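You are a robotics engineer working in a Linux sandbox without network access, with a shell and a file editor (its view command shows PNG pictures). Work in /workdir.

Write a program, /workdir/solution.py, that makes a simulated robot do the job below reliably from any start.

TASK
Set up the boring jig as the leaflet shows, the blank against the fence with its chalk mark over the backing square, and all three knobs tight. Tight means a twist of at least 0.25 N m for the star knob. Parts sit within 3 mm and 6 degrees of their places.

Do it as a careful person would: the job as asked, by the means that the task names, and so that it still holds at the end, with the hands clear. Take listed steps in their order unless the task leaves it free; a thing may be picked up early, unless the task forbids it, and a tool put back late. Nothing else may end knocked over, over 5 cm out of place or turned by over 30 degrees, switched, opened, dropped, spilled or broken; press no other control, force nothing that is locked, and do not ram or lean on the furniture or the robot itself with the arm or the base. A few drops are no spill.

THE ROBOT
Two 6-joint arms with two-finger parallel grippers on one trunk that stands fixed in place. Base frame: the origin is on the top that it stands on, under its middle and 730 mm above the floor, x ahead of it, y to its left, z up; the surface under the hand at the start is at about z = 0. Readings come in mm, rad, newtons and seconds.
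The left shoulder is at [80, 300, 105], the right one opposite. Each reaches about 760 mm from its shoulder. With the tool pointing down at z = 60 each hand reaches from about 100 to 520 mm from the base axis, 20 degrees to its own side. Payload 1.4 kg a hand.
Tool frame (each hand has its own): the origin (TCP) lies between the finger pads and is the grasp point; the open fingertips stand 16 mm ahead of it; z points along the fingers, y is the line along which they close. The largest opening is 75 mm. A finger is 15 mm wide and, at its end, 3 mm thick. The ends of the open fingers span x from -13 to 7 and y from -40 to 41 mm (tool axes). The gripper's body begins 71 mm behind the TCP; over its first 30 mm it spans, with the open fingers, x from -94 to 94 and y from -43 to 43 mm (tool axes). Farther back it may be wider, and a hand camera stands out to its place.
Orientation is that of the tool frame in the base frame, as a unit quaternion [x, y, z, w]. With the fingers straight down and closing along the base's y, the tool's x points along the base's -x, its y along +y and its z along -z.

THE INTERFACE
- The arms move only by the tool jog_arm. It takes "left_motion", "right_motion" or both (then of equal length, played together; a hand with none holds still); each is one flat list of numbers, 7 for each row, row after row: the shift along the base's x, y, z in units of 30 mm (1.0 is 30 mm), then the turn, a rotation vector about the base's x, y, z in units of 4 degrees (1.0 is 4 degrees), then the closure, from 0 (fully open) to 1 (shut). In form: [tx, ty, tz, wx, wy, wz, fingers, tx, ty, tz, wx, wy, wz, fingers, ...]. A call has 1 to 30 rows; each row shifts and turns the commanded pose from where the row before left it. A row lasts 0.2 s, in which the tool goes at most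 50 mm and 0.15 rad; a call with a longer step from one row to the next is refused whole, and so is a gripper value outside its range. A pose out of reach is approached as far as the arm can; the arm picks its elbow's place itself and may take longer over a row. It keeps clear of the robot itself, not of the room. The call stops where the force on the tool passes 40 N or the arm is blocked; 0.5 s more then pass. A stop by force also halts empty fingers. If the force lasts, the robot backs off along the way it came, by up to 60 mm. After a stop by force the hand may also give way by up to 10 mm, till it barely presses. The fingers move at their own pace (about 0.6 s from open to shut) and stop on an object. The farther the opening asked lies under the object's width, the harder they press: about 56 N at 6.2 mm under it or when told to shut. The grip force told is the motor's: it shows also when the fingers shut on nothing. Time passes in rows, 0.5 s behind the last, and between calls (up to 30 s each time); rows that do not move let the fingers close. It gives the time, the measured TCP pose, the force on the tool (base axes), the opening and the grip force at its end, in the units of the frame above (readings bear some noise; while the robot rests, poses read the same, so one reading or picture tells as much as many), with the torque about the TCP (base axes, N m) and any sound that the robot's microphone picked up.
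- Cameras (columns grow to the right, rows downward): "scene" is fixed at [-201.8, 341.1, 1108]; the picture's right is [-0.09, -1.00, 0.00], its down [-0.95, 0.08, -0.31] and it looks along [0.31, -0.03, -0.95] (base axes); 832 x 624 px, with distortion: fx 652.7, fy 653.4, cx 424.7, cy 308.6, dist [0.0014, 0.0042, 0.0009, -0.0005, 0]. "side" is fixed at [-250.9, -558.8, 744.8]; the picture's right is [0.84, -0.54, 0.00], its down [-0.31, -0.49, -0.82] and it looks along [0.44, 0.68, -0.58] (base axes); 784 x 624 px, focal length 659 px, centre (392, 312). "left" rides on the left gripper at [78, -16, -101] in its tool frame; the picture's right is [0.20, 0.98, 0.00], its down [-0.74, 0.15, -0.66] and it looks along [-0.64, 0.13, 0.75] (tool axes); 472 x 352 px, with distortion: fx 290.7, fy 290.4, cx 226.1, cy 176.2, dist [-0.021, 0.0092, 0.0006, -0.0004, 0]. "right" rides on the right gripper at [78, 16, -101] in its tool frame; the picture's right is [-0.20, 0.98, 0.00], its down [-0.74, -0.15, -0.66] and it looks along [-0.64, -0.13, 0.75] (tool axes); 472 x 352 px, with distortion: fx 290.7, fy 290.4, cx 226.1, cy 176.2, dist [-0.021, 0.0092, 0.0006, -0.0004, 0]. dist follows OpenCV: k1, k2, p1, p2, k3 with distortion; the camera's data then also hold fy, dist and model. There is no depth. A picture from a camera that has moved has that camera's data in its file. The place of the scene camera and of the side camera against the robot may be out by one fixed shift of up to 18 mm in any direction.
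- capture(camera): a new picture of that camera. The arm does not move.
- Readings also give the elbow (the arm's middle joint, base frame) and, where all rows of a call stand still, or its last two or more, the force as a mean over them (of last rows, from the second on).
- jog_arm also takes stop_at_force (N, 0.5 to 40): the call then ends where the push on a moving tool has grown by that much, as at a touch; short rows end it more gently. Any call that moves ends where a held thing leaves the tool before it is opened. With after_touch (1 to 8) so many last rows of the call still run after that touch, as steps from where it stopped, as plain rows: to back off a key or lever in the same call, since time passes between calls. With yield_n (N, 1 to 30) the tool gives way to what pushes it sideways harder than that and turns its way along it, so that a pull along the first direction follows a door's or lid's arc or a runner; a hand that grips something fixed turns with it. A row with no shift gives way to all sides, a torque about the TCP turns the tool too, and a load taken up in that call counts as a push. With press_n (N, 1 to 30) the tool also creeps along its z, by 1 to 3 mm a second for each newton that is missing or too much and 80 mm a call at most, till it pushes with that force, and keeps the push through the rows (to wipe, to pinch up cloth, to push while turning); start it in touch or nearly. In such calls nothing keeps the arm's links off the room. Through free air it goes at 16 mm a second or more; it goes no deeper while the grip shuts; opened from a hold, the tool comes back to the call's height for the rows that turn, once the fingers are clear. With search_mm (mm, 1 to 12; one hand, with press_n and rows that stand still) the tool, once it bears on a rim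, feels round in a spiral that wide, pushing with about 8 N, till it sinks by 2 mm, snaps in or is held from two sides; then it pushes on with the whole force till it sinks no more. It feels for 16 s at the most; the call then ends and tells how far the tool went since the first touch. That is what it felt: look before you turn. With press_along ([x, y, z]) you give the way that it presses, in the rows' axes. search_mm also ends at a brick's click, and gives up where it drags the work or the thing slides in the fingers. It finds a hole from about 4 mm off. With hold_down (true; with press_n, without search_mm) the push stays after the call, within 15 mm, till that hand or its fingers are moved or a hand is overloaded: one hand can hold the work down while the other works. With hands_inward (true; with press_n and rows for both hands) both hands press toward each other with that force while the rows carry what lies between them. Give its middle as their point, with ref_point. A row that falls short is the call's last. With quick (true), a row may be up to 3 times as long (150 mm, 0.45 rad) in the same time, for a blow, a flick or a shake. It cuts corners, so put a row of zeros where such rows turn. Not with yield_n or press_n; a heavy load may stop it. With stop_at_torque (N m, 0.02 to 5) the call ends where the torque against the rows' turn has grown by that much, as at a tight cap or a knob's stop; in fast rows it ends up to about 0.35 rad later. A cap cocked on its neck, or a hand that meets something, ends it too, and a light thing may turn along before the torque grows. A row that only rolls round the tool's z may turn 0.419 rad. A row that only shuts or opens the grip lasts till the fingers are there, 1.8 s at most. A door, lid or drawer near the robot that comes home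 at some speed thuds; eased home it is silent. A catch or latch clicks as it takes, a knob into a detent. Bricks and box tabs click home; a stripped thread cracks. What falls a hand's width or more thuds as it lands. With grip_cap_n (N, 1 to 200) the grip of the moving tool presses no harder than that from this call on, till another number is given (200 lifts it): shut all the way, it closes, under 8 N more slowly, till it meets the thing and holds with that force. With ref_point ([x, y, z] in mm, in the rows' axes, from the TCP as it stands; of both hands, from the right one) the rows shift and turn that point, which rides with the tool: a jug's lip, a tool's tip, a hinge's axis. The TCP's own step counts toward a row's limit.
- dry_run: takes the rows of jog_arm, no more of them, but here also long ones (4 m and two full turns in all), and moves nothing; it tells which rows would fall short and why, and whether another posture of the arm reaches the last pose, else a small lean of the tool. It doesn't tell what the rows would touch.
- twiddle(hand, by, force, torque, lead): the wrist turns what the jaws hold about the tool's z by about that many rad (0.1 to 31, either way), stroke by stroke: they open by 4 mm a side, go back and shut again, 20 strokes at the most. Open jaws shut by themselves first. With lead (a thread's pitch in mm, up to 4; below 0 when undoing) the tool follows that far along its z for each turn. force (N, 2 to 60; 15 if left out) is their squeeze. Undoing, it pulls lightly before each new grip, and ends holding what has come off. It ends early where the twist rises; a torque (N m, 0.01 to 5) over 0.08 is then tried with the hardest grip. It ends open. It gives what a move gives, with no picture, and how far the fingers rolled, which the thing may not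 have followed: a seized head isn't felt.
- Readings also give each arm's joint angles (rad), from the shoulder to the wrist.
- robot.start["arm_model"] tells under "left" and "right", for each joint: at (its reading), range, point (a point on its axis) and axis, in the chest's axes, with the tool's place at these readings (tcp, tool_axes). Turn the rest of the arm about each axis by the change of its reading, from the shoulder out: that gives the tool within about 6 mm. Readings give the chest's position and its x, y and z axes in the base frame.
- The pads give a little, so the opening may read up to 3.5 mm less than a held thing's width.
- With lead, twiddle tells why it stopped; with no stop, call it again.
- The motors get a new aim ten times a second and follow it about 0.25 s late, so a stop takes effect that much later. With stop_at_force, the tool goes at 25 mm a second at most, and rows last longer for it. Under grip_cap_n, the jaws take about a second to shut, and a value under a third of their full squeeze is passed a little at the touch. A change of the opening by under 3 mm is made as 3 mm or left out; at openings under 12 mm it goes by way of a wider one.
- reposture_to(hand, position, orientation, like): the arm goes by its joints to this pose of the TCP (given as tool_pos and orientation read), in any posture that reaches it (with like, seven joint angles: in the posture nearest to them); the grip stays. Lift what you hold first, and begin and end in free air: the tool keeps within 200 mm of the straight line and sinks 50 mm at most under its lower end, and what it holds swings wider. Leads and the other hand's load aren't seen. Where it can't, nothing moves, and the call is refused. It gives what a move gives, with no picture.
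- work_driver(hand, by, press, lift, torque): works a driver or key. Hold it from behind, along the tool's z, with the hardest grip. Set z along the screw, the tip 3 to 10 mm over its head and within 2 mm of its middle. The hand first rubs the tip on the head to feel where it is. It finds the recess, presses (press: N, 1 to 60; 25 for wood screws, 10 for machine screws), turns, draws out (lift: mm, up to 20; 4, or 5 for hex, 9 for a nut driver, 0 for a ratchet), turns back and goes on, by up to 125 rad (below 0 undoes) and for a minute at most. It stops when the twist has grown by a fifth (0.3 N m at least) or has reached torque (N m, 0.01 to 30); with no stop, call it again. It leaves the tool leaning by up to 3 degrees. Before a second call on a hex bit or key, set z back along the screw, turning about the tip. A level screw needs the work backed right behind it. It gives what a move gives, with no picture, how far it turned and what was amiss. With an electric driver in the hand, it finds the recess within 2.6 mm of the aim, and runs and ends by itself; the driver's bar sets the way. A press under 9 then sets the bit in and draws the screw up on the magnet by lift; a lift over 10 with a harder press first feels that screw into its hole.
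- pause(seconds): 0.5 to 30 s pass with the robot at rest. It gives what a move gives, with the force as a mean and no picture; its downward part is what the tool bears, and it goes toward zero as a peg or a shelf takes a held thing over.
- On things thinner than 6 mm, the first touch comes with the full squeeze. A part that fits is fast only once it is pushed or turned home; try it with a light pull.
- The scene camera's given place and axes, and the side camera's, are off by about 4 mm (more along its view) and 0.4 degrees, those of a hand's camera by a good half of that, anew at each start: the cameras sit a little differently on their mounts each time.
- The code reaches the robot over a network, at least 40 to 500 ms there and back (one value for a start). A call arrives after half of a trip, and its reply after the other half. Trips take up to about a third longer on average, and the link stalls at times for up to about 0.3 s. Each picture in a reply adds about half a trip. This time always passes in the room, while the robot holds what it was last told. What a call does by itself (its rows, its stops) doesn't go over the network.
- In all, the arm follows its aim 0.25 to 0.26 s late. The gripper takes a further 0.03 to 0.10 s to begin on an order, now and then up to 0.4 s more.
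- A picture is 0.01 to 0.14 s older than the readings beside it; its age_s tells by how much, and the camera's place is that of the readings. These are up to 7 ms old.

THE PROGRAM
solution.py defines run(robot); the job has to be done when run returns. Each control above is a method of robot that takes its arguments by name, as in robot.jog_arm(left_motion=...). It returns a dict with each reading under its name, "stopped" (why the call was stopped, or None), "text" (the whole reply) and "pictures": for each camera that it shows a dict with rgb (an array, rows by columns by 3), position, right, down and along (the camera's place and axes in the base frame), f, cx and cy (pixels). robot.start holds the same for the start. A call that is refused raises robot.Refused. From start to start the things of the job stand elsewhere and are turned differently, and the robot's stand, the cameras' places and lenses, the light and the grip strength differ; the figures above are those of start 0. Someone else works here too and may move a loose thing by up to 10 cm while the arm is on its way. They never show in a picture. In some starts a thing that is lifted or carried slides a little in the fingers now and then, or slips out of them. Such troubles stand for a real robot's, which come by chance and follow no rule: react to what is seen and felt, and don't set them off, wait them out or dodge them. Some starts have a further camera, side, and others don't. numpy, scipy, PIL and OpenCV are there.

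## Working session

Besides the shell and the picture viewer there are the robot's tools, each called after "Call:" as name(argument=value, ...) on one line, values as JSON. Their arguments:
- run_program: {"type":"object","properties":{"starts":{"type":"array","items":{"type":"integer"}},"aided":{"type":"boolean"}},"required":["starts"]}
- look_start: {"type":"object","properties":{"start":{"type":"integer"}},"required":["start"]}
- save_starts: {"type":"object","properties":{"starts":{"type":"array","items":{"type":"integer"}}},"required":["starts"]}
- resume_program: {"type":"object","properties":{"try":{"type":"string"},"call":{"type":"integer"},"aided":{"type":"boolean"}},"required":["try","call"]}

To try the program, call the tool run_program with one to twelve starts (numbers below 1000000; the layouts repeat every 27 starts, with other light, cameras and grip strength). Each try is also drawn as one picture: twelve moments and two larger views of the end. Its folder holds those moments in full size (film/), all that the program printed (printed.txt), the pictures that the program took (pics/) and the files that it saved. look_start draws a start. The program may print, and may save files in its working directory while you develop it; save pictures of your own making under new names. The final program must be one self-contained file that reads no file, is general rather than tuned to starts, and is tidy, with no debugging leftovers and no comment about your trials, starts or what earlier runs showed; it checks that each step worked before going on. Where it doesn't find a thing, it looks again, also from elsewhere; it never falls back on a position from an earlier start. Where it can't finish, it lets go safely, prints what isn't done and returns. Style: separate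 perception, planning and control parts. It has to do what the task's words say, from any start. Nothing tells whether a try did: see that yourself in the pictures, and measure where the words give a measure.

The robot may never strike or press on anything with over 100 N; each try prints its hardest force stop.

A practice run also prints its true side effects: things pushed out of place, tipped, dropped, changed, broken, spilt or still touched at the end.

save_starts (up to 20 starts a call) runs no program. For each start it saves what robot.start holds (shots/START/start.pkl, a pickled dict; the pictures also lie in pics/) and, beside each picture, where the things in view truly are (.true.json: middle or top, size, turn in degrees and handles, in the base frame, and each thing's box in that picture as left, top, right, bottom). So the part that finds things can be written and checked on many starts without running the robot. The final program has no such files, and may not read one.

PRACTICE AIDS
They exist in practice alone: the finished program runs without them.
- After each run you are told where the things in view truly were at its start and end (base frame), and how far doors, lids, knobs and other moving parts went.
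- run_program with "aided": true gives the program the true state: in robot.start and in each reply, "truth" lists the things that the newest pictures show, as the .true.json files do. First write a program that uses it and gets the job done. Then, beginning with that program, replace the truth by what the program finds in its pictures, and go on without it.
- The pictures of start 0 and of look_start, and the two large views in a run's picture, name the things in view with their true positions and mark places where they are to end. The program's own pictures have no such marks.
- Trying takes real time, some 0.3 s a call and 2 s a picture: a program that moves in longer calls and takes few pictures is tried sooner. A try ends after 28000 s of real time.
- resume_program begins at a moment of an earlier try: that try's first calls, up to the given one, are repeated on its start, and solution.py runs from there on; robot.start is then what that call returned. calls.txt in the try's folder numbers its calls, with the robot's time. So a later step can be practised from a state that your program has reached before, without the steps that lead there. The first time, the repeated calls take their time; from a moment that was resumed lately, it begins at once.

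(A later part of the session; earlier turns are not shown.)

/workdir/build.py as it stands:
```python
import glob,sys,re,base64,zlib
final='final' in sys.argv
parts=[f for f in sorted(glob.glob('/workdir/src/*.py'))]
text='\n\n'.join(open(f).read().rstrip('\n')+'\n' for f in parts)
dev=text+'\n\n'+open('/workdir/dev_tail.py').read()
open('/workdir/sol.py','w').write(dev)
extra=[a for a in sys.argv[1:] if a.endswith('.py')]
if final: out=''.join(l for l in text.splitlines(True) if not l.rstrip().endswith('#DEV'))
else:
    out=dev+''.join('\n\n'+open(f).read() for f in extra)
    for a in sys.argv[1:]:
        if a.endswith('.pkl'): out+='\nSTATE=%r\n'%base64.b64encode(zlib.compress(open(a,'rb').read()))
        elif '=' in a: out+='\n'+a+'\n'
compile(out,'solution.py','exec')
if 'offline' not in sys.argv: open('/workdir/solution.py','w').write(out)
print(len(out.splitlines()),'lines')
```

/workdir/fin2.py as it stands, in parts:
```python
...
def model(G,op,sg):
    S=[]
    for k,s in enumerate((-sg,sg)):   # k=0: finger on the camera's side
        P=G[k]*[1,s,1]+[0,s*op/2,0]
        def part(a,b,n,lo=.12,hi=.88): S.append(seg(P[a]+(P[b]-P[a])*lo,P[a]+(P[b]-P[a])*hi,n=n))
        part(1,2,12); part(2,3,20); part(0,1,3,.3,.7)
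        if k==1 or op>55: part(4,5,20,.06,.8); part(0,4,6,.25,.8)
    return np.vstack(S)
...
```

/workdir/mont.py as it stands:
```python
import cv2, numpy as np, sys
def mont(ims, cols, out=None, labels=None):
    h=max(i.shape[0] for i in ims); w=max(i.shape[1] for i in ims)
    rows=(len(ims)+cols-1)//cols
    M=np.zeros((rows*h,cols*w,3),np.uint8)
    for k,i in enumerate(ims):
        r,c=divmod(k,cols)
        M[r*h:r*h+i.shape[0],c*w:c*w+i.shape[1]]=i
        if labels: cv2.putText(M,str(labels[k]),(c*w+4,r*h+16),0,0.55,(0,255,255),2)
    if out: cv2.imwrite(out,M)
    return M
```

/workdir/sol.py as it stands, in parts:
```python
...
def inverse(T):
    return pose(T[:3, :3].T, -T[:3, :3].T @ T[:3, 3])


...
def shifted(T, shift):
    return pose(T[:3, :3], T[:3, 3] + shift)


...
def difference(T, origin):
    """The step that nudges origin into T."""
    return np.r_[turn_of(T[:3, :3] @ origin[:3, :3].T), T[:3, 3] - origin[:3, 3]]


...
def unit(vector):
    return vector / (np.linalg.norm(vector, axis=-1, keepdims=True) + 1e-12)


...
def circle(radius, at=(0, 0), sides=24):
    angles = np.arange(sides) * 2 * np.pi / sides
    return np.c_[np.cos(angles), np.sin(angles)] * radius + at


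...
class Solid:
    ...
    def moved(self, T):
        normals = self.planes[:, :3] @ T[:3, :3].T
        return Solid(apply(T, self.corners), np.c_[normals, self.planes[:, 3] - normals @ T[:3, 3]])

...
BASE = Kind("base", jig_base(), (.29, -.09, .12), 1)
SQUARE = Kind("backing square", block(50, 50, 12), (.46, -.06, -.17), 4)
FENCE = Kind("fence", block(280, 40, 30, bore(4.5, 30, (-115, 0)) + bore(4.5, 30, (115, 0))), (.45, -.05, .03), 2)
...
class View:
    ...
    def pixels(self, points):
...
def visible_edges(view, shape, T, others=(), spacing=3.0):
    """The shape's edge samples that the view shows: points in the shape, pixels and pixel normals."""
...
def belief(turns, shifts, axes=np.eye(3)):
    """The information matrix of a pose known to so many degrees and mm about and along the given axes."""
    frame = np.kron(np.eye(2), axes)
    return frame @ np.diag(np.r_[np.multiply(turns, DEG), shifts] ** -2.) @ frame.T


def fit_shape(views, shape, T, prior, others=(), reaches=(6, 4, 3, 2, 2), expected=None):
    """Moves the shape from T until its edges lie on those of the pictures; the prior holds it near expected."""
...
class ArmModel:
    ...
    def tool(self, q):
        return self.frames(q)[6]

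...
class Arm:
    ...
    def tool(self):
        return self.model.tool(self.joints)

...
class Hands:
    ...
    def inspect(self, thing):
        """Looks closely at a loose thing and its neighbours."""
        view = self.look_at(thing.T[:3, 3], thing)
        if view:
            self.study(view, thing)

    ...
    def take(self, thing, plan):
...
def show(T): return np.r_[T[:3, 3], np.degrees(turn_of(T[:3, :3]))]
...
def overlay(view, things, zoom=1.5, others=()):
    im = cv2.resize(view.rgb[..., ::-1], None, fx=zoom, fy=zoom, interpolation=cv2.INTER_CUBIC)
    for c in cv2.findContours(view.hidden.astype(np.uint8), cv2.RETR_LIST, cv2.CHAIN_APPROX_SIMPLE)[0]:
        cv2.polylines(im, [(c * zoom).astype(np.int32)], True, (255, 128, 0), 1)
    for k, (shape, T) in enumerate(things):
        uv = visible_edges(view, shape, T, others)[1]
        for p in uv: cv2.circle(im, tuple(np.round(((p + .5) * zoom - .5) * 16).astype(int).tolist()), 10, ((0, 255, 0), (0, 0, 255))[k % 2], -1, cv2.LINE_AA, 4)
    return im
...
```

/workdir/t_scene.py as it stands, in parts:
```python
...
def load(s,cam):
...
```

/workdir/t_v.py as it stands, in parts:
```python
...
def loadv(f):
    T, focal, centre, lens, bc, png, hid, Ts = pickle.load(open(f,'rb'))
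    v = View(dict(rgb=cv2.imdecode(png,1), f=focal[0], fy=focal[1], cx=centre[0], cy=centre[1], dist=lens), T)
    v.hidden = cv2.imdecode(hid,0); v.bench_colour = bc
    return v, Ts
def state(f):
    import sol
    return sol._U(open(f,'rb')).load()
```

```bash
cd /workdir && cat runs/017_start12/log.txt | cut -c1-220 | sed -n 1,140p; cat t_v.py; cat m.py
```

```text
0/0 leaflet 0.85 0.82 [593.59 248.65 137.83  45.71 -48.36 -83.76]
1/14     travel 14 [0.21 0.12 1.5 ]
3/18     travel 8 [-0.09 -0.51  0.51]
5/22     travel 7 [-1.38 -0.05 -0.17]
7/27     travel 12 [ 0.02 -0.28 -1.05]
9/31     travel 6 [ 0.48  0.32 -0.22]
11/36     travel 12 [-0.23 -0.16  0.2 ]
14/46     travel 32 [-0.58 -0.65 -1.27]
16/51     travel 12 [-0.77 -0.52 -0.61]
18/55     travel 7 [ 0.91  0.31 -1.08]
19/55 mount 0.86 [ 0.04  1.3   0.16 -0.16 -0.03  0.05]
19/55   calibration view 0 0.78 612 [274.78 245.71  37.36  -1.81  -0.24 -91.4 ]
19/55 calibrate 1 0.59 [ 0.12 -1.03  0.21 -0.19  1.18  1.31] [0.12 0.   6.   6.  ] [-0.06 -0.03 -0.03] [ 0.36 -0.49  0.13 -0.96 -1.38 -0.41]
19/55   calibration view 1 0.75 458 [276.57 251.03  36.01  -0.3    0.09 -90.03]
19/55 calibrate 2 1.77 [-0.22 -0.   -0.77 -0.22  1.15  0.87] [ 1.12 -0.47  6.02  6.  ] [-0.12 -0.05  0.  ] [-0.02 -2.01 -0.21 -2.27 -1.43 -1.12]
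19/55   calibration view 2 0.8 386 [278.93 249.49  37.65   0.25   0.19 -90.22]
19/55 calibrate 3 2.53 [ 0.09 -0.02 -0.63 -0.05  1.14  1.2 ] [ 1.11 -0.74  5.79  6.28] [-0.14 -0.31 -0.02] [-1.4  -0.66 -0.03 -2.31 -1.42 -0.62]
19/55   calibration view 3 0.75 827 [278.48 247.81  37.61  -0.44  -0.15 -90.25]
19/55 calibrate 4 3.93 [ 0.15 -0.18 -0.78  0.03  1.33  1.23] [ 1.68 -1.02  6.17  6.23] [ 0.04 -0.06 -0.02] [-0.93 -0.41 -0.32 -2.22 -1.62 -2.07]
19/55   calibration view 4 0.68 551 [277.84 248.53  37.71  -0.04   0.31 -90.4 ]
19/55 calibrate 5 5.71 [ 0.35 -0.14 -0.1  -0.68  1.33  1.47] [ 1.8  -0.51  5.83  6.64] [-0.02 -0.04 -0.03] [-0.62 -0.36 -1.38 -2.23 -1.42 -0.02]
19/55   calibration view 5 0.74 599 [279.53 247.85  37.66  -0.62  -0.16 -90.24]
19/55 calibrate 6 8.1 [ 0.53 -0.17  0.13 -0.78  1.49  1.66] [ 4.15 -0.54  5.68  6.89] [ 0.13 -0.02 -0.04] [-0.85 -0.19 -1.68 -2.14 -1.38  0.05]
19/55   calibration view 6 0.79 500 [279.55 248.05  37.98   0.29  -0.05 -90.29]
19/55 calibrate 7 9.96 [ 0.48 -0.19  0.29 -0.91  1.44  1.64] [ 4.16 -0.42  6.33  6.44] [ 0.11  0.02 -0.04] [-0.95 -0.07 -2.12 -2.14 -1.39  0.29]
19/55   calibration view 7 0.87 443 [279.46 248.92  37.66   0.43   0.25 -90.09]
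19/55 calibrate 8 12.4 [ 0.39 -0.26  0.35 -0.92  1.35  1.54] [ 4.28 -0.21  7.29  4.75] [ 0.06  0.08 -0.04] [-1.06 -0.03 -1.81 -2.1  -1.43  0.76]
19/55   calibration view 8 0.73 436 [278.69 248.8   37.72  -0.4   -0.05 -90.15]
19/55 calibrate 9 13.83 [ 0.52 -0.21  0.32 -0.93  1.46  1.66] [ 4.02 -0.18  7.21  5.33] [ 0.12  0.02 -0.04] [-0.89  0.06 -2.13 -2.11 -1.42  0.49]
20/63     travel 13 [-0.92  0.33  0.41]
21/63   search ['stop pin']
22/63   search []
22/63 survey [('base', 278, 248, 38, 1.0), ('aflet', 599, 252, 137, 1.0), ('board', 344, 493, 7, 0.97), ('fence', 424, 247, 14, 1.44), ('blank', 174, -66, 10, 1.2), ('p bar', 313, -136, 6, 1.44), ('quare', 103, 83, 5, 0.
22/63 STEP backing square
23/79     travel 20 [-0.09  0.95 -0.66]
24/79   examine backing square [0.92 0.53 0.85] [ 1.08 -0.44  0.37 -0.1  -0.02  0.64]
25/79     dry run every row is in reach
25/79  plan left 0 1.19 65 True 12.0
26/82     travel 2 [-0.87 -0.11  0.3 ]
27/82   refine backing square 0.59 190 [-0.12  0.31  0.77 -0.41 -0.11 -0.05]
29/86     settle [0.   0.42 0.14] [ 0.03 -0.03  0.06  0.   -0.02 -0.03]
30/88     at grasp [-0.95 -1.08 -0.35] [0.  0.4 0.6]
31/91     at grasp [ 0.2   0.34 -0.17] [ 0.2 -1.5  0. ]
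32/92     gripped 49.0 50 54.0
35/103     travel 30 [ 0.2  -0.17  0.09]
36/103   in hand 0.61 136 [-0.07  0.1  -0.16] [ 0.14 -0.69 -0.22]
36/103   base True 0.79 463 [-0.65 -0.47  0.49  0.14  0.04 -0.26]
37/106     settle [ 0.02  1.41 -0.03] [ 0.01 -0.12  0.11 -0.03 -0.04  0.06]
38/108     settle [ 1.09  0.42 -0.34] [-0.25 -0.06  0.08 -0.03 -0.12 -0.24]
39/108   in hand 0.68 138 [-0.11  0.06  0.09] [ 0.06 -0.21  0.07]
39/108   base True 0.78 464 [-0.11  0.42 -0.05  0.16  0.12 -0.11]
39/108     lined up [-0.99 -0.82  3.29] [ 0.05 -0.05 -0.41]
40/111     lower 7.0 [ 0.41 -0.33  8.87] [0.8 0.2 1.5]
41/113     lower 2.5 [ 0.34 -0.7   8.64] [0.2 1.6 5.1]
42/120     stirred 4 [ 0.27 -1.71  8.68] [ 1.8 -0.6  3.8]
43/126     stirred 6 [ 0.24 -1.88  8.95] [0.2 0.1 3.7]
45/127   in hand 0.56 138 [-0.03  0.09  0.05] [0.1  0.   0.06]
45/127   or slid 0.66 136 [ 0.73 -0.39  3.96] [  0.06 -22.84  -0.03]
45/127   base True 0.78 442 [-0.23  0.06  0.05  0.1   0.13 -0.14]
46/131     settle [ 0.05 -0.28 -2.89] [-0.25  0.02  0.04 -0.14 -0.04 -0.12]
47/133     settle [-0.98 -0.12 -2.71] [-0.18  0.4   0.11 -0.35 -0.01 -0.12]
48/133   in hand 0.49 136 [ 1.03 -0.14  0.26] [ 0.02  0.14 -0.07]
48/133   or slid 0.65 136 [ 0.02  0.16 -5.6 ] [ 0.05 25.27  0.19]
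48/133   base True 0.8 441 [-0.37 -0.26 -0.41  0.26  0.19 -0.2 ]
48/133     lined up [ 1.23  7.94 11.13] [-25.3   -0.37  -0.21]
49/137     settle [-0.7   0.68  2.68] [-0.22  0.59  0.35 -0.55  0.01 -0.01]
50/139     settle [ 0.28 -0.07  1.83] [-0.28  0.2   0.31 -0.33  0.07 -0.11]
51/139   in hand 0.74 136 [ 0.35 -0.06  0.23] [ 0.11 -1.17  0.12]
51/139   base True 0.75 460 [ 0.65  0.79  0.26  0.19  0.2  -0.05]
51/139     lined up [-0.84 -1.34  0.67] [ 1.28  0.16 -0.15]
52/142     settle [ 1.26 -0.9   1.25] [-0.29  0.01  0.22 -0.23  0.03 -0.2 ]
53/144     settle [0.25 0.49 0.2 ] [-0.28  0.05  0.04 -0.19 -0.15 -0.28]
54/144   in hand 0.61 137 [-0.43  0.24  0.49] [ 0.09 -0.46  0.13]
54/144   base True 0.77 460 [-0.07 -0.46  0.03  0.17  0.11 -0.13]
54/144     lined up [-0.48  0.31  2.26] [ 0.47  0.08 -0.16]
55/147     lower 7.0 [ 0.11  0.41 10.46] [ 0.4 -1.1  2. ]
56/154     stirred 4 [ 0.51 -2.28 10.01] [ 0.  -0.2  2.7]
57/160     stirred 6 [ 0.65 -3.81 10.12] [ 0.4 -0.6  1.7]
59/161   in hand 0.55 137 [-0.01 -0.06  0.12] [ 0.07 -0.07 -0.02]
59/161   or slid 0.63 138 [-1.57  0.24  2.21] [-0.08 -1.66 -0.22]
59/161   base True 0.79 443 [-0.19  0.11  0.23  0.14  0.13 -0.05]
60/164     settle [-0.46  0.39 -0.15] [-0.35  0.02  0.03 -0.21 -0.15 -0.29]
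61/164   in hand 0.63 137 [-0.09 -0.06  0.05] [ 0.04 -0.08 -0.1 ]
61/164   base True 0.8 458 [ 0.16 -0.64 -0.14  0.08  0.13 -0.21]
61/164     lined up [0.27 0.34 3.26] [ 0.09 -0.03  0.34]
62/168     lower 7.0 [ 0.65 -0.19  9.95] [0.3 0.6 2.9]
63/174     stirred 4 [ 0.43 -1.55  9.66] [ 0.5 -1.   2.3]
64/180     stirred 6 [ 0.33 -2.4   9.73] [2.4 0.8 0.6]
65/181 TROUBLE the backing square does not go into its place
65/181 Traceback (most recent call last):
  File "solution.py", line 2203, in run
    _run(Rec(robot))
    ~~~~^^^^^^^^^^^^
  File "solution.py", line 2145, in run
    Job(robot).work()
    ~~~~~~~~~~~~~~~^^
  File "solution.py", line 2135, in work
    self.fit(self.steps[self.done])
    ~~~~~~~~^^^^^^^^^^^^^^^^^^^^^^^
  File "solution.py", line 2119, in fit
    hands.put(plan)
    ~~~~~~~~~^^^^^^
  File "solution.py", line 1941, in put
    raise Trouble(f"the {kind.name} does not go into its place")
<run_path>.Trouble: the backing square does not go into its place

from sol import *
import pickle, glob
def loadv(f):
    T, focal, centre, lens, bc, png, hid, Ts = pickle.load(open(f,'rb'))
    v = View(dict(rgb=cv2.imdecode(png,1), f=focal[0], fy=focal[1], cx=centre[0], cy=centre[1], dist=lens), T)
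    v.hidden = cv2.imdecode(hid,0); v.bench_colour = bc
    return v, Ts
def state(f):
    import sol
    return sol._U(open(f,'rb')).load()
import sys,glob,cv2
from mont import mont
# m.py cols scale run:call ...
cols=int(sys.argv[1]); sc=float(sys.argv[2]); ims=[];lab=[]
for a in sys.argv[3:]:
    r,c=a.split(':')
    for k in c.split(','):
        for f in sorted(glob.glob('runs/%s/o_%04d_*.jpg'%(r,int(k))))[:1]:
            im=cv2.imread(f); s=sc*708/im.shape[1]; ims.append(cv2.resize(im,(int(708*sc),int(528*sc)),interpolation=cv2.INTER_AREA)); lab.append(r[4:]+' '+f.split('/o_')[1][:-4])
mont(ims,cols,'v/a.png',lab)
```

```bash
cd /workdir; grep -n -A22 "lined up" runs/014_start12/log.txt | cut -c1-260 | head -60; cat runs/014_start12/calls.txt | sed -n 36,60p | cut -c1-260
```

```text
66:54/113     lined up [-0.02 -2.51  5.09] [-1.28  0.01 -0.11]
67-55/116     settle [-0.64 -1.06 -0.35] [-0.31  0.09  0.13 -0.41 -0.18 -0.41]
68-56/118     settle [ 0.24 -0.09  0.39] [-0.09  0.1   0.17 -0.33 -0.11 -0.16]
69-57/118   in hand 0.71 139 [-1.64  0.58  2.11  0.02 -1.58  0.08]
70-57/118   base True 0.78 462 [-0.13 -0.42 -0.13  0.16  0.12 -0.19]
71:57/118     lined up [-0.75  2.15  0.65] [1.48 0.09 0.11]
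72-58/121     settle [0.28 0.25 0.52] [-0.01  0.04  0.14 -0.35 -0.02 -0.19]
73-59/124     settle [ 0.51 -0.41 -0.37] [-0.26  0.17 -0.   -0.23 -0.33 -0.41]
74-60/124   in hand 0.7 138 [ 0.08  0.28 -0.07  0.16  0.09  0.16]
75-60/124   base True 0.77 466 [-0.13  0.72  0.09  0.17  0.12 -0.16]
76:60/124     lined up [-0.67 -0.45  3.34] [-0.31 -0.04 -0.25]
77-61/126     settle [-0.19  0.09 -0.43] [-0.08  0.15  0.05 -0.37 -0.19 -0.19]
78-62/129     entry [ 0.17 -0.31  3.74] [-0.7  0.2  3.7]
79-63/146     search [ 0.05  0.66 -3.17] [-3.  -0.1 12.1] time: 146.3
80-left_tool_pos: [288.1, 274.2, 48.1]
81-left_orientation: [-0.696, 0.715, -0.036, -0.049]
82-left_contact_force: [-3.0, -0.1, 12.1]
83-left_mean force: [-0.8, 1.45, 10.26]
84-left_torque: [0.24, 0.04, 0.01]
85-left_opening: 49.0
86-left_grip_force: 54.1
87-left_joint angles: [-0.162, -0.072, 0.0, 2.232, 1.019, 1.456, 1.381]
88-left_elbow: [61.0, 300.1, 368.0]
89-right_tool_pos: [398.8, -296.1, 120.9]
90-right_orient
91-64/148     lowered [0.2  0.47 1.16] [-3.   2.  15.2]
92-68/152   base True 0.73 482 [ 0.17  0.53 -0.13  0.44  0.04 -0.31]
93-68/152   refine backing square 0.65 141 [ 0.45 -2.15  3.12  0.41 -0.59 -0.34]
94-68/152 STEP fence
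95-69/156    stopped: None 85.48 [-12.3   1.4   2. ]
96-70/160    stopped: None 66.16 [-1.9  0.1  0.2]
97-71/163     travel 6 [-2.1   3.45  2.56]
98-72/163   examine fence [(np.float64(0.82), np.float64(0.55), np.float64(0.57))] [ 3.98  7.38 -1.95  0.02  0.   -1.75]
36 85.7 s dry_run
37 86.0 s dry_run
38 86.3 s dry_run
39 86.6 s dry_run
40 86.9 s dry_run
41 87.2 s dry_run
42 89.7 s jog_arm
43 89.9 s capture
44 91.3 s jog_arm
45 93.8 s jog_arm
46 96.2 s jog_arm
47 97.9 s jog_arm
48 99.3 s jog_arm
49 106.5 s jog_arm
50 108.5 s jog_arm
51 108.8 s capture
52 111.2 s jog_arm
53 113.4 s jog_arm
54 113.7 s capture
55 116.2 s jog_arm
56 118.5 s jog_arm
57 118.8 s capture
58 121.2 s jog_arm
59 123.5 s jog_arm
60 123.8 s capture
```

```bash
cd /workdir && python3 build.py offline && cat > t_s.py <<'E'
from t_v import *
d=state('runs/017_start12/state_0039.pkl'); h=d['hands']; a=d['plan'].arm
print('held',show(a.held)); print('square',show(a.tool@a.held)); print('base',show(h.world.base.T)); print('tool',show(a.tool)); print('cam',(a.tool@a.model.mount)[:3,3]); print('q',a.joints)
print('rel',show(inverse(h.world.base.T)@a.tool@a.held))
E
python3 t_s.py; ls shots/12 shots/12/pics | head -30; python3 -c "
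import json;d=json.load(open('/workdir/shots/12/pics/000_scene.true.json'));print(json.dumps(d)[:1500])"
```

```text
2206 lines
held [ -2.99   0.15  13.49 127.11 126.55   1.6 ]
square [287.25 277.58  47.79   0.11  -0.33 179.48]
base [278.16 248.38  38.43   0.03   0.22 -90.11]
tool [ 287.44  274.81   61.32  125.77 -127.48    0.66]
cam [304.92 198.39 163.14]
q [-0.1  -0.1   2.19  1.08  1.53  1.43]
rel [-29.24   9.01   9.29   0.     0.08 -90.41]
shots/12:
pics
start.pkl

shots/12/pics:
000_left.json
000_left.png
000_left.true.json
000_right.json
000_right.png
000_right.true.json
000_scene.json
000_scene.png
000_scene.true.json
000_side.json
000_side.png
000_side.true.json
{"time_s": 0.0, "things": [{"name": "backing square", "centre": [104.0, 86.0, 6.0], "size": [50.0, 50.0, 12.0], "yaw": 21.0, "tilt": 0, "foot_top_z": [0.0, 12.0], "box": [520, 345, 567, 392]}, {"name": "beech fence", "centre": [423.0, 250.0, 15.0], "size": [280.0, 40.0, 30.0], "yaw": -90.0, "tilt": 0, "foot_top_z": [0.0, 30.0], "box": [282, 165, 464, 249]}, {"name": "washer", "centre": [335.0, 527.0, 25.0], "size": [24.0, 23.0, 3.0], "yaw": -90.0, "tilt": 0, "foot_top_z": [23.0, 26.0], "box": [208, 307, 224, 323]}, {"name": "stop pin", "centre": [481.0, 288.0, 18.0], "size": [20.0, 20.0, 36.0], "yaw": 86.0, "tilt": 0, "foot_top_z": [0.0, 36.0], "box": [332, 170, 346, 187]}, {"name": "washer", "centre": [285.0, 527.0, 25.0], "size": [24.0, 23.0, 3.0], "yaw": -90.0, "tilt": 0, "foot_top_z": [23.0, 26.0], "box": [217, 338, 234, 355]}, {"name": "stop pin", "centre": [281.0, 604.0, 18.0], "size": [20.0, 20.0, 36.0], "yaw": 111.0, "tilt": 0, "foot_top_z": [0.0, 36.0], "box": [173, 358, 185, 373]}, {"name": "opener blank", "centre": [174.0, -65.0, 11.0], "size": [130.0, 46.0, 22.0], "yaw": -14.0, "tilt": 0, "foot_top_z":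 [0.0, 22.0], "box": [599, 250, 643, 338]}, {"name": "heel block", "centre": [366.0, -25.0, 13.0], "size": [36.0, 24.0, 26.0], "yaw": -144.0, "tilt": 0, "foot_top_z": [0.0, 26.0], "box": [538, 172, 568, 201]}, {"name": "clamp bar", "centre": [313.0, -133.0, 7.0], "size": [28.0, 94.0, 14.0], "yaw": -100.0, "tilt": 0, "foot_top_z": [0.0, 14.0], "box": [613, 166, 644, 2
```

```bash
cd /workdir && cat > t_s.py <<'E'
from t_v import *
import glob
v,Ts=loadv(glob.glob('runs/017_start12/v_0039*')[0])
T=Ts[0]; ray=unit(v.eye-T[:3,3])
ims=[]
uv=v.pixels(T[None,:3,3])[0]; x0,y0=int(uv[0]-90),int(uv[1]-75); Z=6
for d in (None,3.3):
    im=cv2.resize(v.rgb[y0:y0+150,x0:x0+180,::-1],None,fx=Z,fy=Z,interpolation=cv2.INTER_CUBIC)
    im=np.clip((im.astype(float)-40)*1.6,0,255).astype(np.uint8)
    if d is not None:
        for p in visible_edges(v,SQUARE.shape,shifted(T,ray*d),spacing=6)[1]:
            cv2.circle(im,tuple(np.round(((p-(x0,y0)+.5)*Z-.5)*16).astype(int).tolist()),20,(0,255,0),-1,cv2.LINE_AA,4)
    ims.append(im)
cv2.imwrite('v/a.png',np.hstack(ims)[:, :])
for d in (-2,0,2,3.3,5):
    f=fit_shape([v],SQUARE.shape,shifted(T,ray*d),belief((.3,.3,3),(5,5,5)),reaches=(3,2.5,2,2)); print(d,f.support,difference(f.T,T)[3:],np.degrees(difference(f.T,T)[:3]))
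E
python3 t_s.py
```

```text
-2 0.6990586211184978 [ 0.01  0.15 -0.23] [ 0.15 -0.03  0.01]
0 0.6966036408869559 [ 0.    0.12 -0.18] [ 0.11 -0.03 -0.01]
2 0.6926814519312378 [-0.    0.1  -0.15] [ 0.1  -0.04 -0.02]
3.3 0.5228252219262481 [ 0.25 -0.2   0.26] [-0.08  0.06  0.18]
5 0.4644741079296113 [ 0.63 -2.28  2.35] [-0.02 -0.05  0.37]
```

View /workdir/v/a.png

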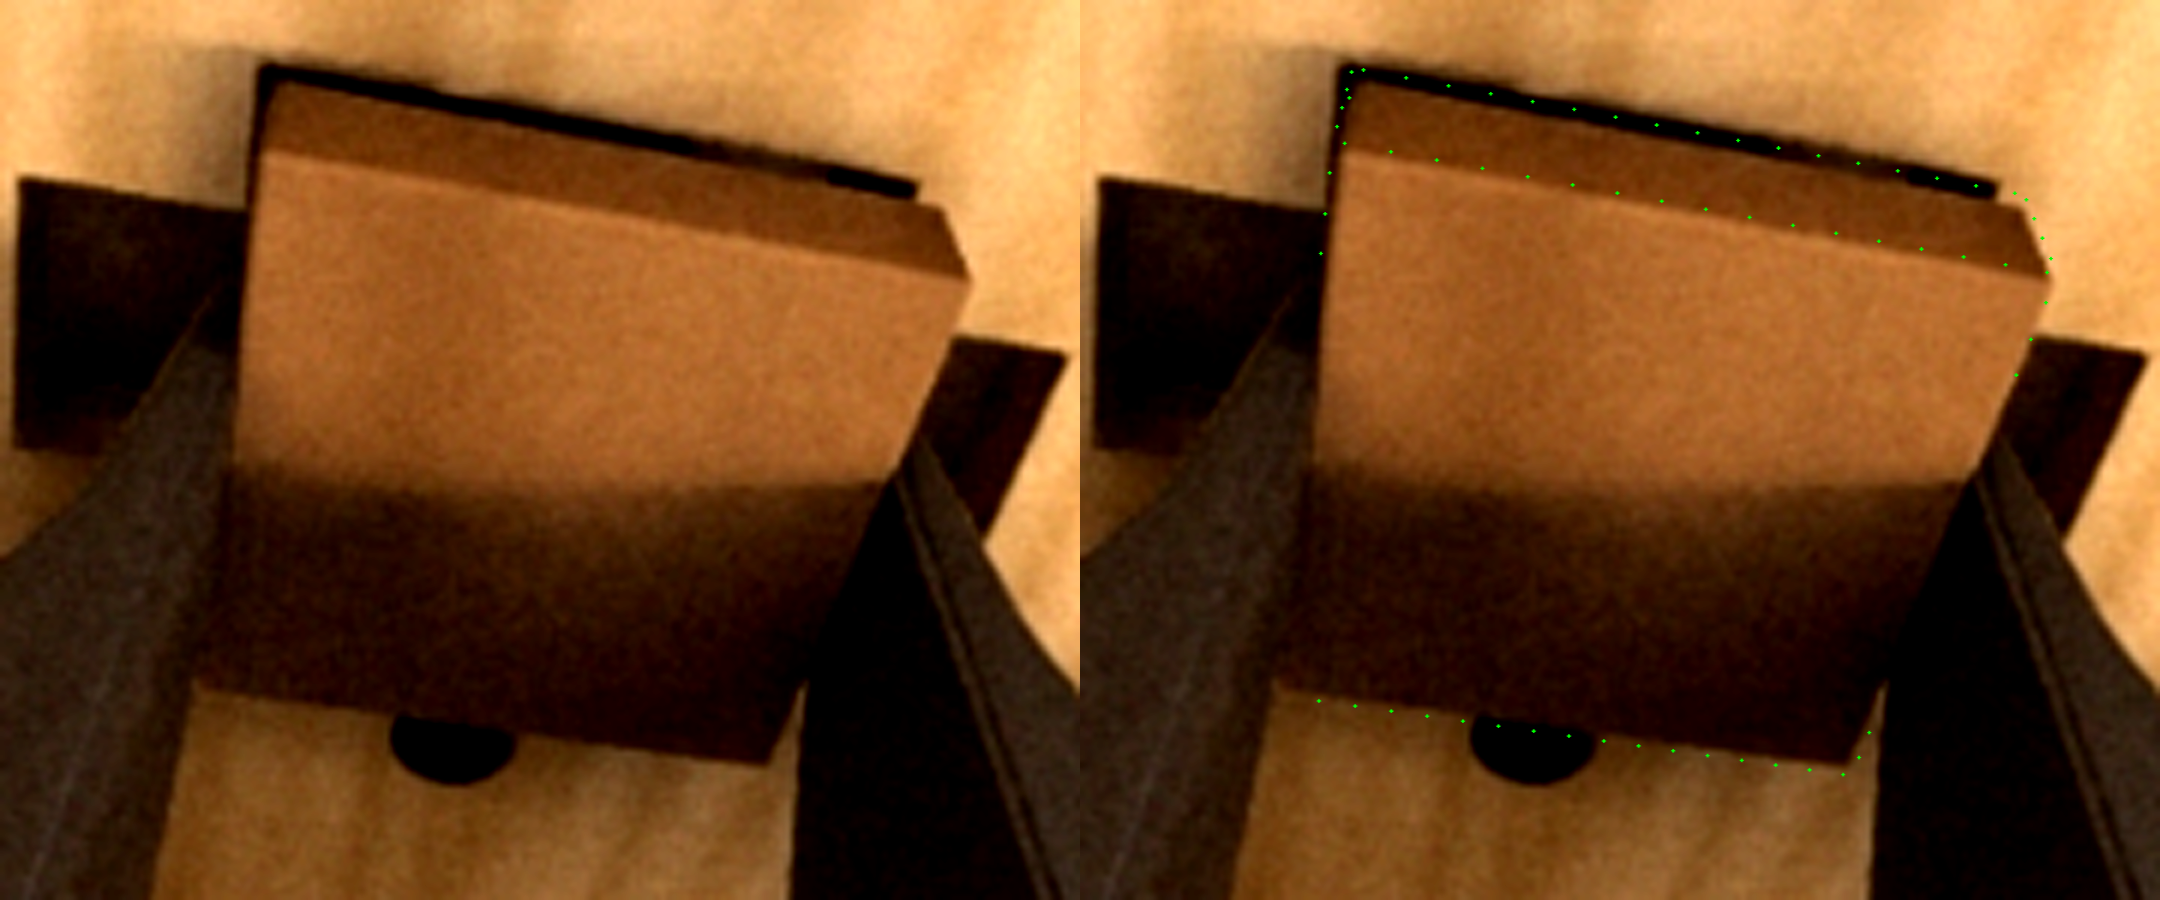

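```bash
cd /workdir && ls runs/017_start24/v_* runs/014_start24/v_* runs/017_start3/v_* | xargs -n1 basename | tr '\n' ' '; ls runs/017_start24/pics | head -5; ls runs
```

```text
v_0021_inspect.pkl v_0021_take.pkl v_0023_search.pkl v_0025_inspect.pkl v_0043_take.pkl v_0051_sight.pkl v_0054_sight.pkl v_0056_sight.pkl v_0064_check.pkl v_0066_inspect.pkl v_0068_take.pkl v_0075_sight.pkl v_0078_sight.pkl v_0086_check.pkl v_0088_inspect.pkl v_0091_take.pkl v_0101_inspect.pkl v_0103_take.pkl v_0113_inspect.pkl v_0115_take.pkl v_0125_inspect.pkl v_0127_take.pkl v_0134_sight.pkl v_0137_sight.pkl v_0140_sight.pkl v_0143_sight.pkl v_0148_sight.pkl v_0151_sight.pkl v_0153_sight.pkl v_0156_sight.pkl v_0164_check.pkl v_0166_inspect.pkl v_0169_take.pkl v_0177_sight.pkl v_0180_sight.pkl v_0183_sight.pkl v_0185_sight.pkl v_0192_check.pkl v_0194_inspect.pkl v_0196_take.pkl v_0204_sight.pkl v_0207_sight.pkl v_0209_sight.pkl v_0021_inspect.pkl v_0021_take.pkl v_0023_inspect.pkl v_0025_inspect.pkl v_0025_take.pkl v_0027_search.pkl v_0029_inspect.pkl v_0032_take.pkl v_0041_sight.pkl v_0044_sight.pkl v_0049_sight.pkl v_0052_sight.pkl v_0060_check.pkl v_0062_inspect.pkl v_0064_take.pkl v_0071_sight.pkl v_0074_sight.pkl v_0085_check.pkl v_0087_inspect.pkl v_0090_take.pkl v_0098_inspect.pkl v_0100_take.pkl v_0107_sight.pkl v_0110_sight.pkl v_0116_sight.pkl v_0118_sight.pkl v_0124_sight.pkl v_0127_sight.pkl v_0021_inspect.pkl v_0023_take.pkl v_0030_sight.pkl v_0033_sight.pkl v_0036_sight.pkl v_0041_sight.pkl v_0044_sight.pkl v_0049_sight.pkl v_0052_sight.pkl v_0055_sight.pkl 000_left.json
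000_left.png
000_right.json
000_right.png
000_scene.json
003_start1
004_start24
005_start12
005_start39
006_start12
007_start12
008_start12
009_start12
009_start19
010_start13
011_start13
012_start12
012_start13
012_start24
013_start13
014_start12
014_start24
015_start24
016_start24
017_start12
017_start24
017_start3
017_start5
018_start12
```

```bash
cd /workdir && cat > t_z2.py <<'E'
from t_v import *
import glob,sys
from mont import mont
# t_z2.py Z w h run:call[:du:dv] ...  -> zoomed crops round the first thing
Z=int(sys.argv[1]); w=int(sys.argv[2]); h=int(sys.argv[3]); ims=[]
for a in sys.argv[4:]:
    r,c,*o=a.split(':'); v,Ts=loadv(glob.glob('runs/%s/v_%04d*'%(r,int(c)))[0])
    uv=v.pixels(Ts[0][None,:3,3])[0]+([float(x) for x in o] or 0)
    x0,y0=int(np.clip(uv[0]-w/2,0,472-w)),int(np.clip(uv[1]-h/2,0,352-h))
    im=cv2.resize(v.rgb[y0:y0+h,x0:x0+w,::-1],None,fx=Z,fy=Z,interpolation=cv2.INTER_CUBIC)
    ims.append((np.sqrt(im/255)*255).astype(np.uint8))
cv2.imwrite('v/a.png',np.vstack([np.hstack(ims[i:i+2]) for i in range(0,len(ims),2)]))
E
python3 t_z2.py 5 170 130 017_start24:32 017_start24:74:110:0 017_start24:100 017_start24:110
```

```text
(no output)
```

View /workdir/v/a.png

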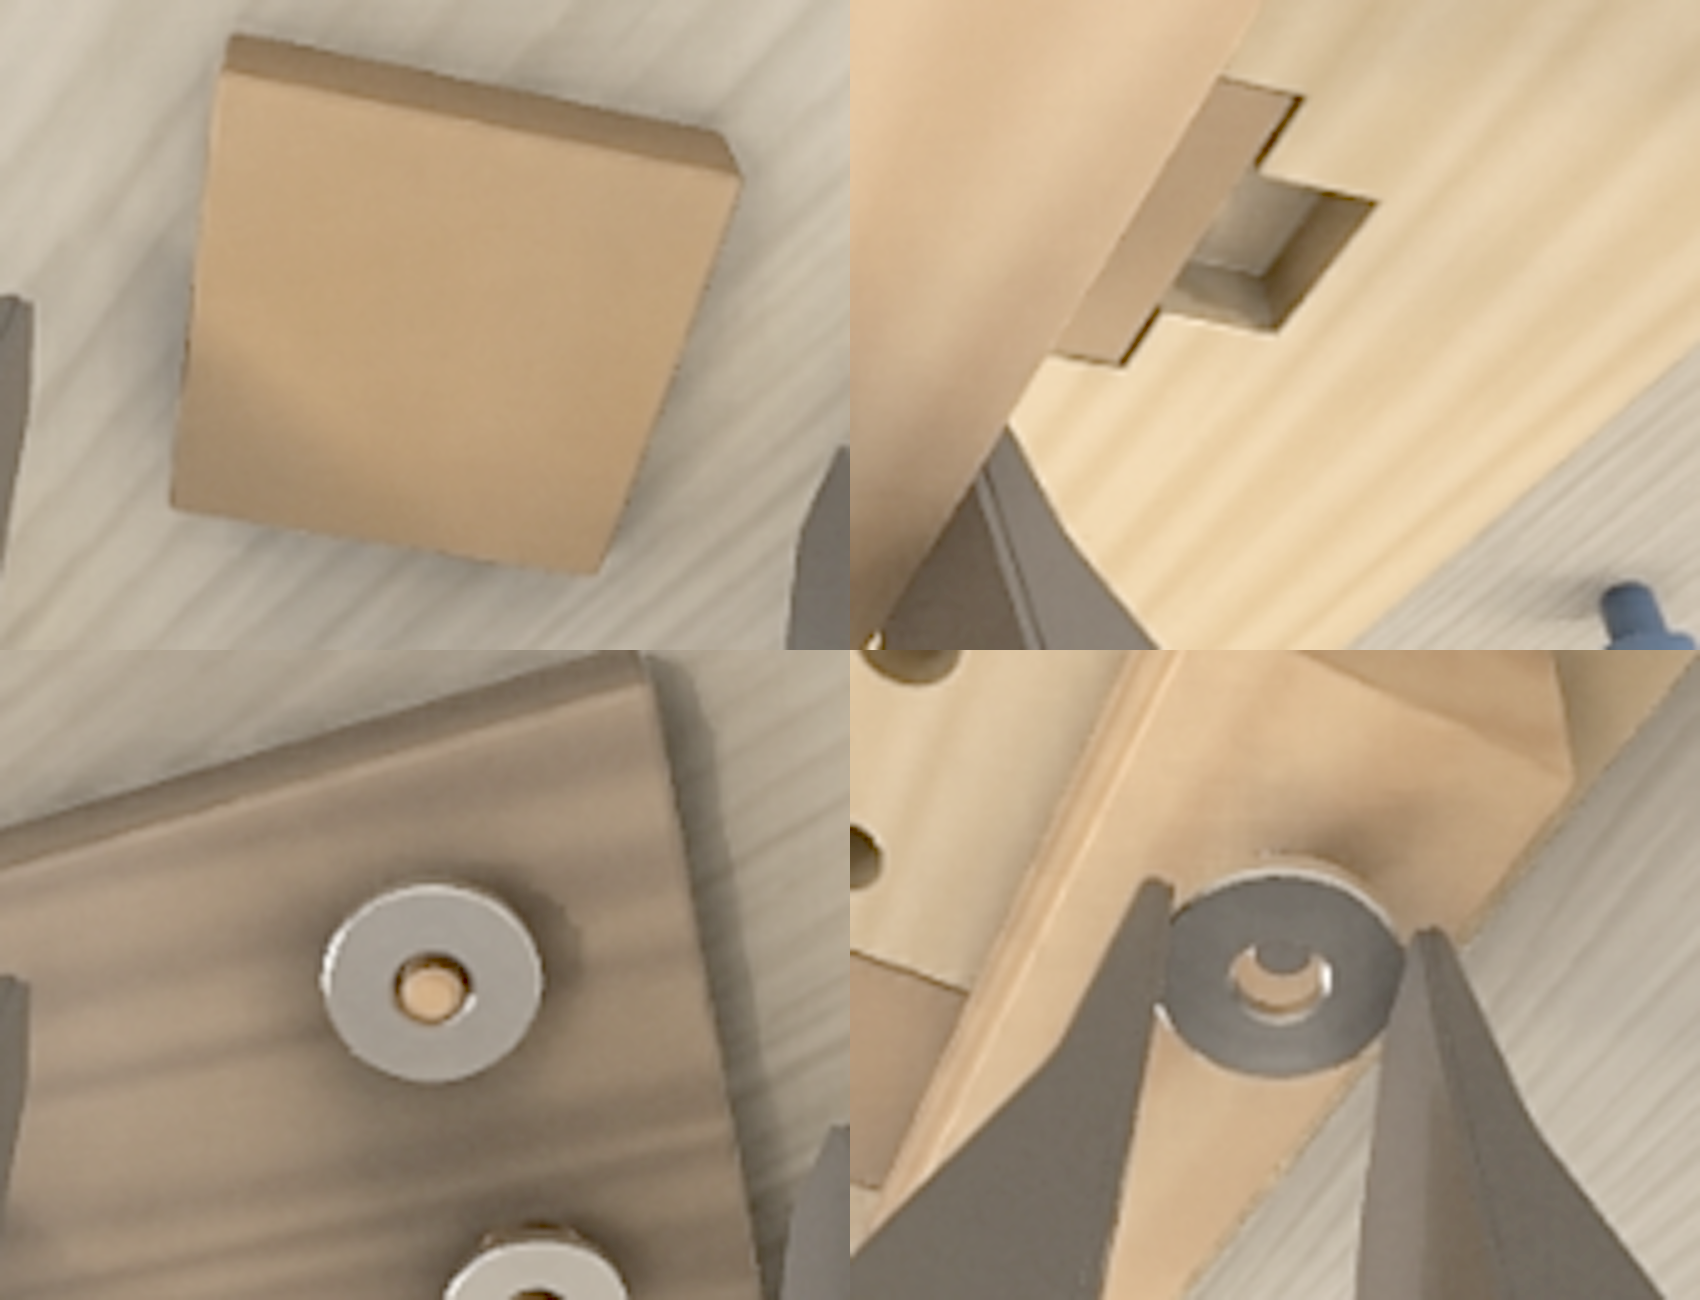

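```bash
cd /workdir && grep -h "gripped" runs/01[4-7]*/log.txt; cat > t_s.py <<'E'
from t_v import *
import glob
for f in sorted(glob.glob('runs/01[47]*/v_*take.pkl')+glob.glob('runs/01[47]*/v_*inspect.pkl')):
    v,Ts=loadv(f); T=Ts[0]
    for k,z in ((SQUARE,6),(FENCE,15)):
        if abs(T[2,3]-z)<3.5:
            fit=fit_shape([v],k.shape,T,belief((.3,.3,3),(9,9,9)),reaches=(3,2.5,2,2))
            if fit.support>.45: print(f[5:],k.name,round(fit.support,2),fit.T[:3,3],'dz %.1f'%(fit.T[2,3]-z),'dist %.0f'%np.linalg.norm(v.eye-T[:3,3]), 'q2?',v.eye)
v,Ts=loadv(glob.glob('runs/017_start12/v_0039*')[0])
sq=[s.moved(Ts[0]) for s in SQUARE.shape.solids]
for dz in (0,-3,3):
    f=fit_shape([v],BASE.shape,shifted(Ts[1],unit(v.eye-Ts[0][:3,3])*dz),belief((3,3,3),(9,9,9)),sq,reaches=(7,5,3,2,2)); print(f.support,f.count,show(f.T),np.sqrt(np.diag(np.linalg.inv(f.information))))
cv2.imwrite('v/a.png',overlay(v,[(BASE.shape,f.T)],3,sq))
E
python3 t_s.py
```

```text
47/98     gripped 49.0 50 53.6
47/89     gripped 48.9 50 55.5
72/138     gripped 39.7 40 55.6
96/188     gripped 0.0 24 43.2
108/209     gripped 0.0 24 42.9
120/230     gripped 0.0 24 43.5
131/249     gripped 22.4 24 56.3
174/332     gripped 22.7 24 56.4
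201/386     gripped 36.7 38 56.2
227/436 regripped knob [1.72 0.45 6.74] F [7.1 4.7 1.9] T [0.   0.08 0.03] open 36.5 q6 -0.03 None []
32/92     gripped 49.0 50 54.0
37/100     gripped 48.9 50 55.8
68/170     gripped 39.7 40 56.0
104/240     gripped 22.4 24 55.5
27/69     gripped 49.0 50 56.2
014_start12/v_0025_inspect.pkl backing square 0.58 [104.17  82.77   3.98] dz -2.0 dist 202 q2? [ 50.08 146.84 188.67]
014_start12/v_0043_take.pkl backing square 0.61 [103.44  83.18   4.97] dz -1.0 dist 162 q2? [ 59.4  153.23 144.84]
014_start12/v_0072_inspect.pkl fence 0.56 [428.14 255.48  11.75] dz -3.2 dist 201 q2? [366.08 190.95 192.75]
014_start12/v_0074_take.pkl fence 0.8 [427.03 243.81  11.61] dz -3.4 dist 168 q2? [414.13 350.97 141.06]
014_start12/v_0083_inspect.pkl fence 0.51 [427.2  246.63  12.22] dz -2.8 dist 176 q2? [352.7  220.24 169.81]
014_start12/v_0085_take.pkl fence 0.78 [426.89 245.75  12.16] dz -2.8 dist 153 q2? [412.45 344.54 128.75]
014_start12/v_0095_inspect.pkl fence 0.69 [426.96 245.78  12.49] dz -2.5 dist 183 q2? [378.88 308.96 176.92]
014_start12/v_0100_inspect.pkl fence 0.48 [427.13 247.49  12.26] dz -2.7 dist 186 q2? [349.07 232.46 180.95]
014_start12/v_0102_take.pkl fence 0.72 [427.48 246.13  11.5 ] dz -3.5 dist 154 q2? [410.54 346.61 127.33]
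014_start24/v_0025_inspect.pkl backing square 0.64 [ 64.99 125.05   3.45] dz -2.5 dist 204 q2? [  8.   187.95 189.36]
014_start24/v_0043_take.pkl backing square 0.62 [ 64.75 125.09   4.04] dz -2.0 dist 160 q2? [ 16.03 187.34 143.48]
014_start24/v_0066_inspect.pkl fence 0.75 [425.17 369.07  12.07] dz -2.9 dist 204 q2? [361.95 311.35 197.76]
014_start24/v_0068_take.pkl fence 0.85 [424.63 370.34  12.69] dz -2.3 dist 154 q2? [435.19 273.28 131.69]
017_start12/v_0024_inspect.pkl backing square 0.56 [104.51  83.41   6.04] dz 0.0 dist 200 q2? [ 49.29 144.62 188.36]
017_start12/v_0027_take.pkl backing square 0.62 [104.36  83.77   6.89] dz 0.9 dist 161 q2? [ 60.29 153.81 145.19]
017_start24/v_0023_inspect.pkl backing square 0.46 [463.92 449.46   3.26] dz -2.7 dist 191 q2? [397.87 398.16 175.82]
017_start24/v_0029_inspect.pkl backing square 0.66 [ 64.97 125.16   5.3 ] dz -0.7 dist 201 q2? [  8.78 187.6  188.08]
017_start24/v_0032_take.pkl backing square 0.64 [ 64.48 125.15   5.96] dz -0.0 dist 159 q2? [ 16.51 187.35 144.21]
017_start24/v_0062_inspect.pkl fence 0.82 [456.94 326.43  13.33] dz -1.7 dist 204 q2? [363.56 313.05 194.77]
017_start24/v_0064_take.pkl fence 0.74 [456.17 327.09  14.62] dz -0.4 dist 152 q2? [470.68 231.79 132.36]
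017_start3/v_0021_inspect.pkl backing square 0.6 [221.55 184.67   4.54] dz -1.5 dist 200 q2? [166.59 245.71 187.47]
017_start3/v_0023_take.pkl backing square 0.55 [221.77 185.95   4.72] dz -1.3 dist 166 q2? [180.26 109.98 145.82]
017_start5/v_0022_inspect.pkl backing square 0.5 [ 366.14 -170.44    2.85] dz -3.2 dist 189 q2? [349.75 -13.33 106.91]
0.781845160121997 464 [278.22 248.38  38.41   0.     0.29 -90.09] [0.   0.   0.   0.1  0.05 0.09]
0.7825626162766484 464 [278.22 248.38  38.41   0.     0.3  -90.09] [0.   0.   0.   0.1  0.05 0.09]
0.7826815149728269 464 [278.22 248.38  38.41   0.     0.3  -90.09] [0.   0.   0.   0.1  0.05 0.09]
```

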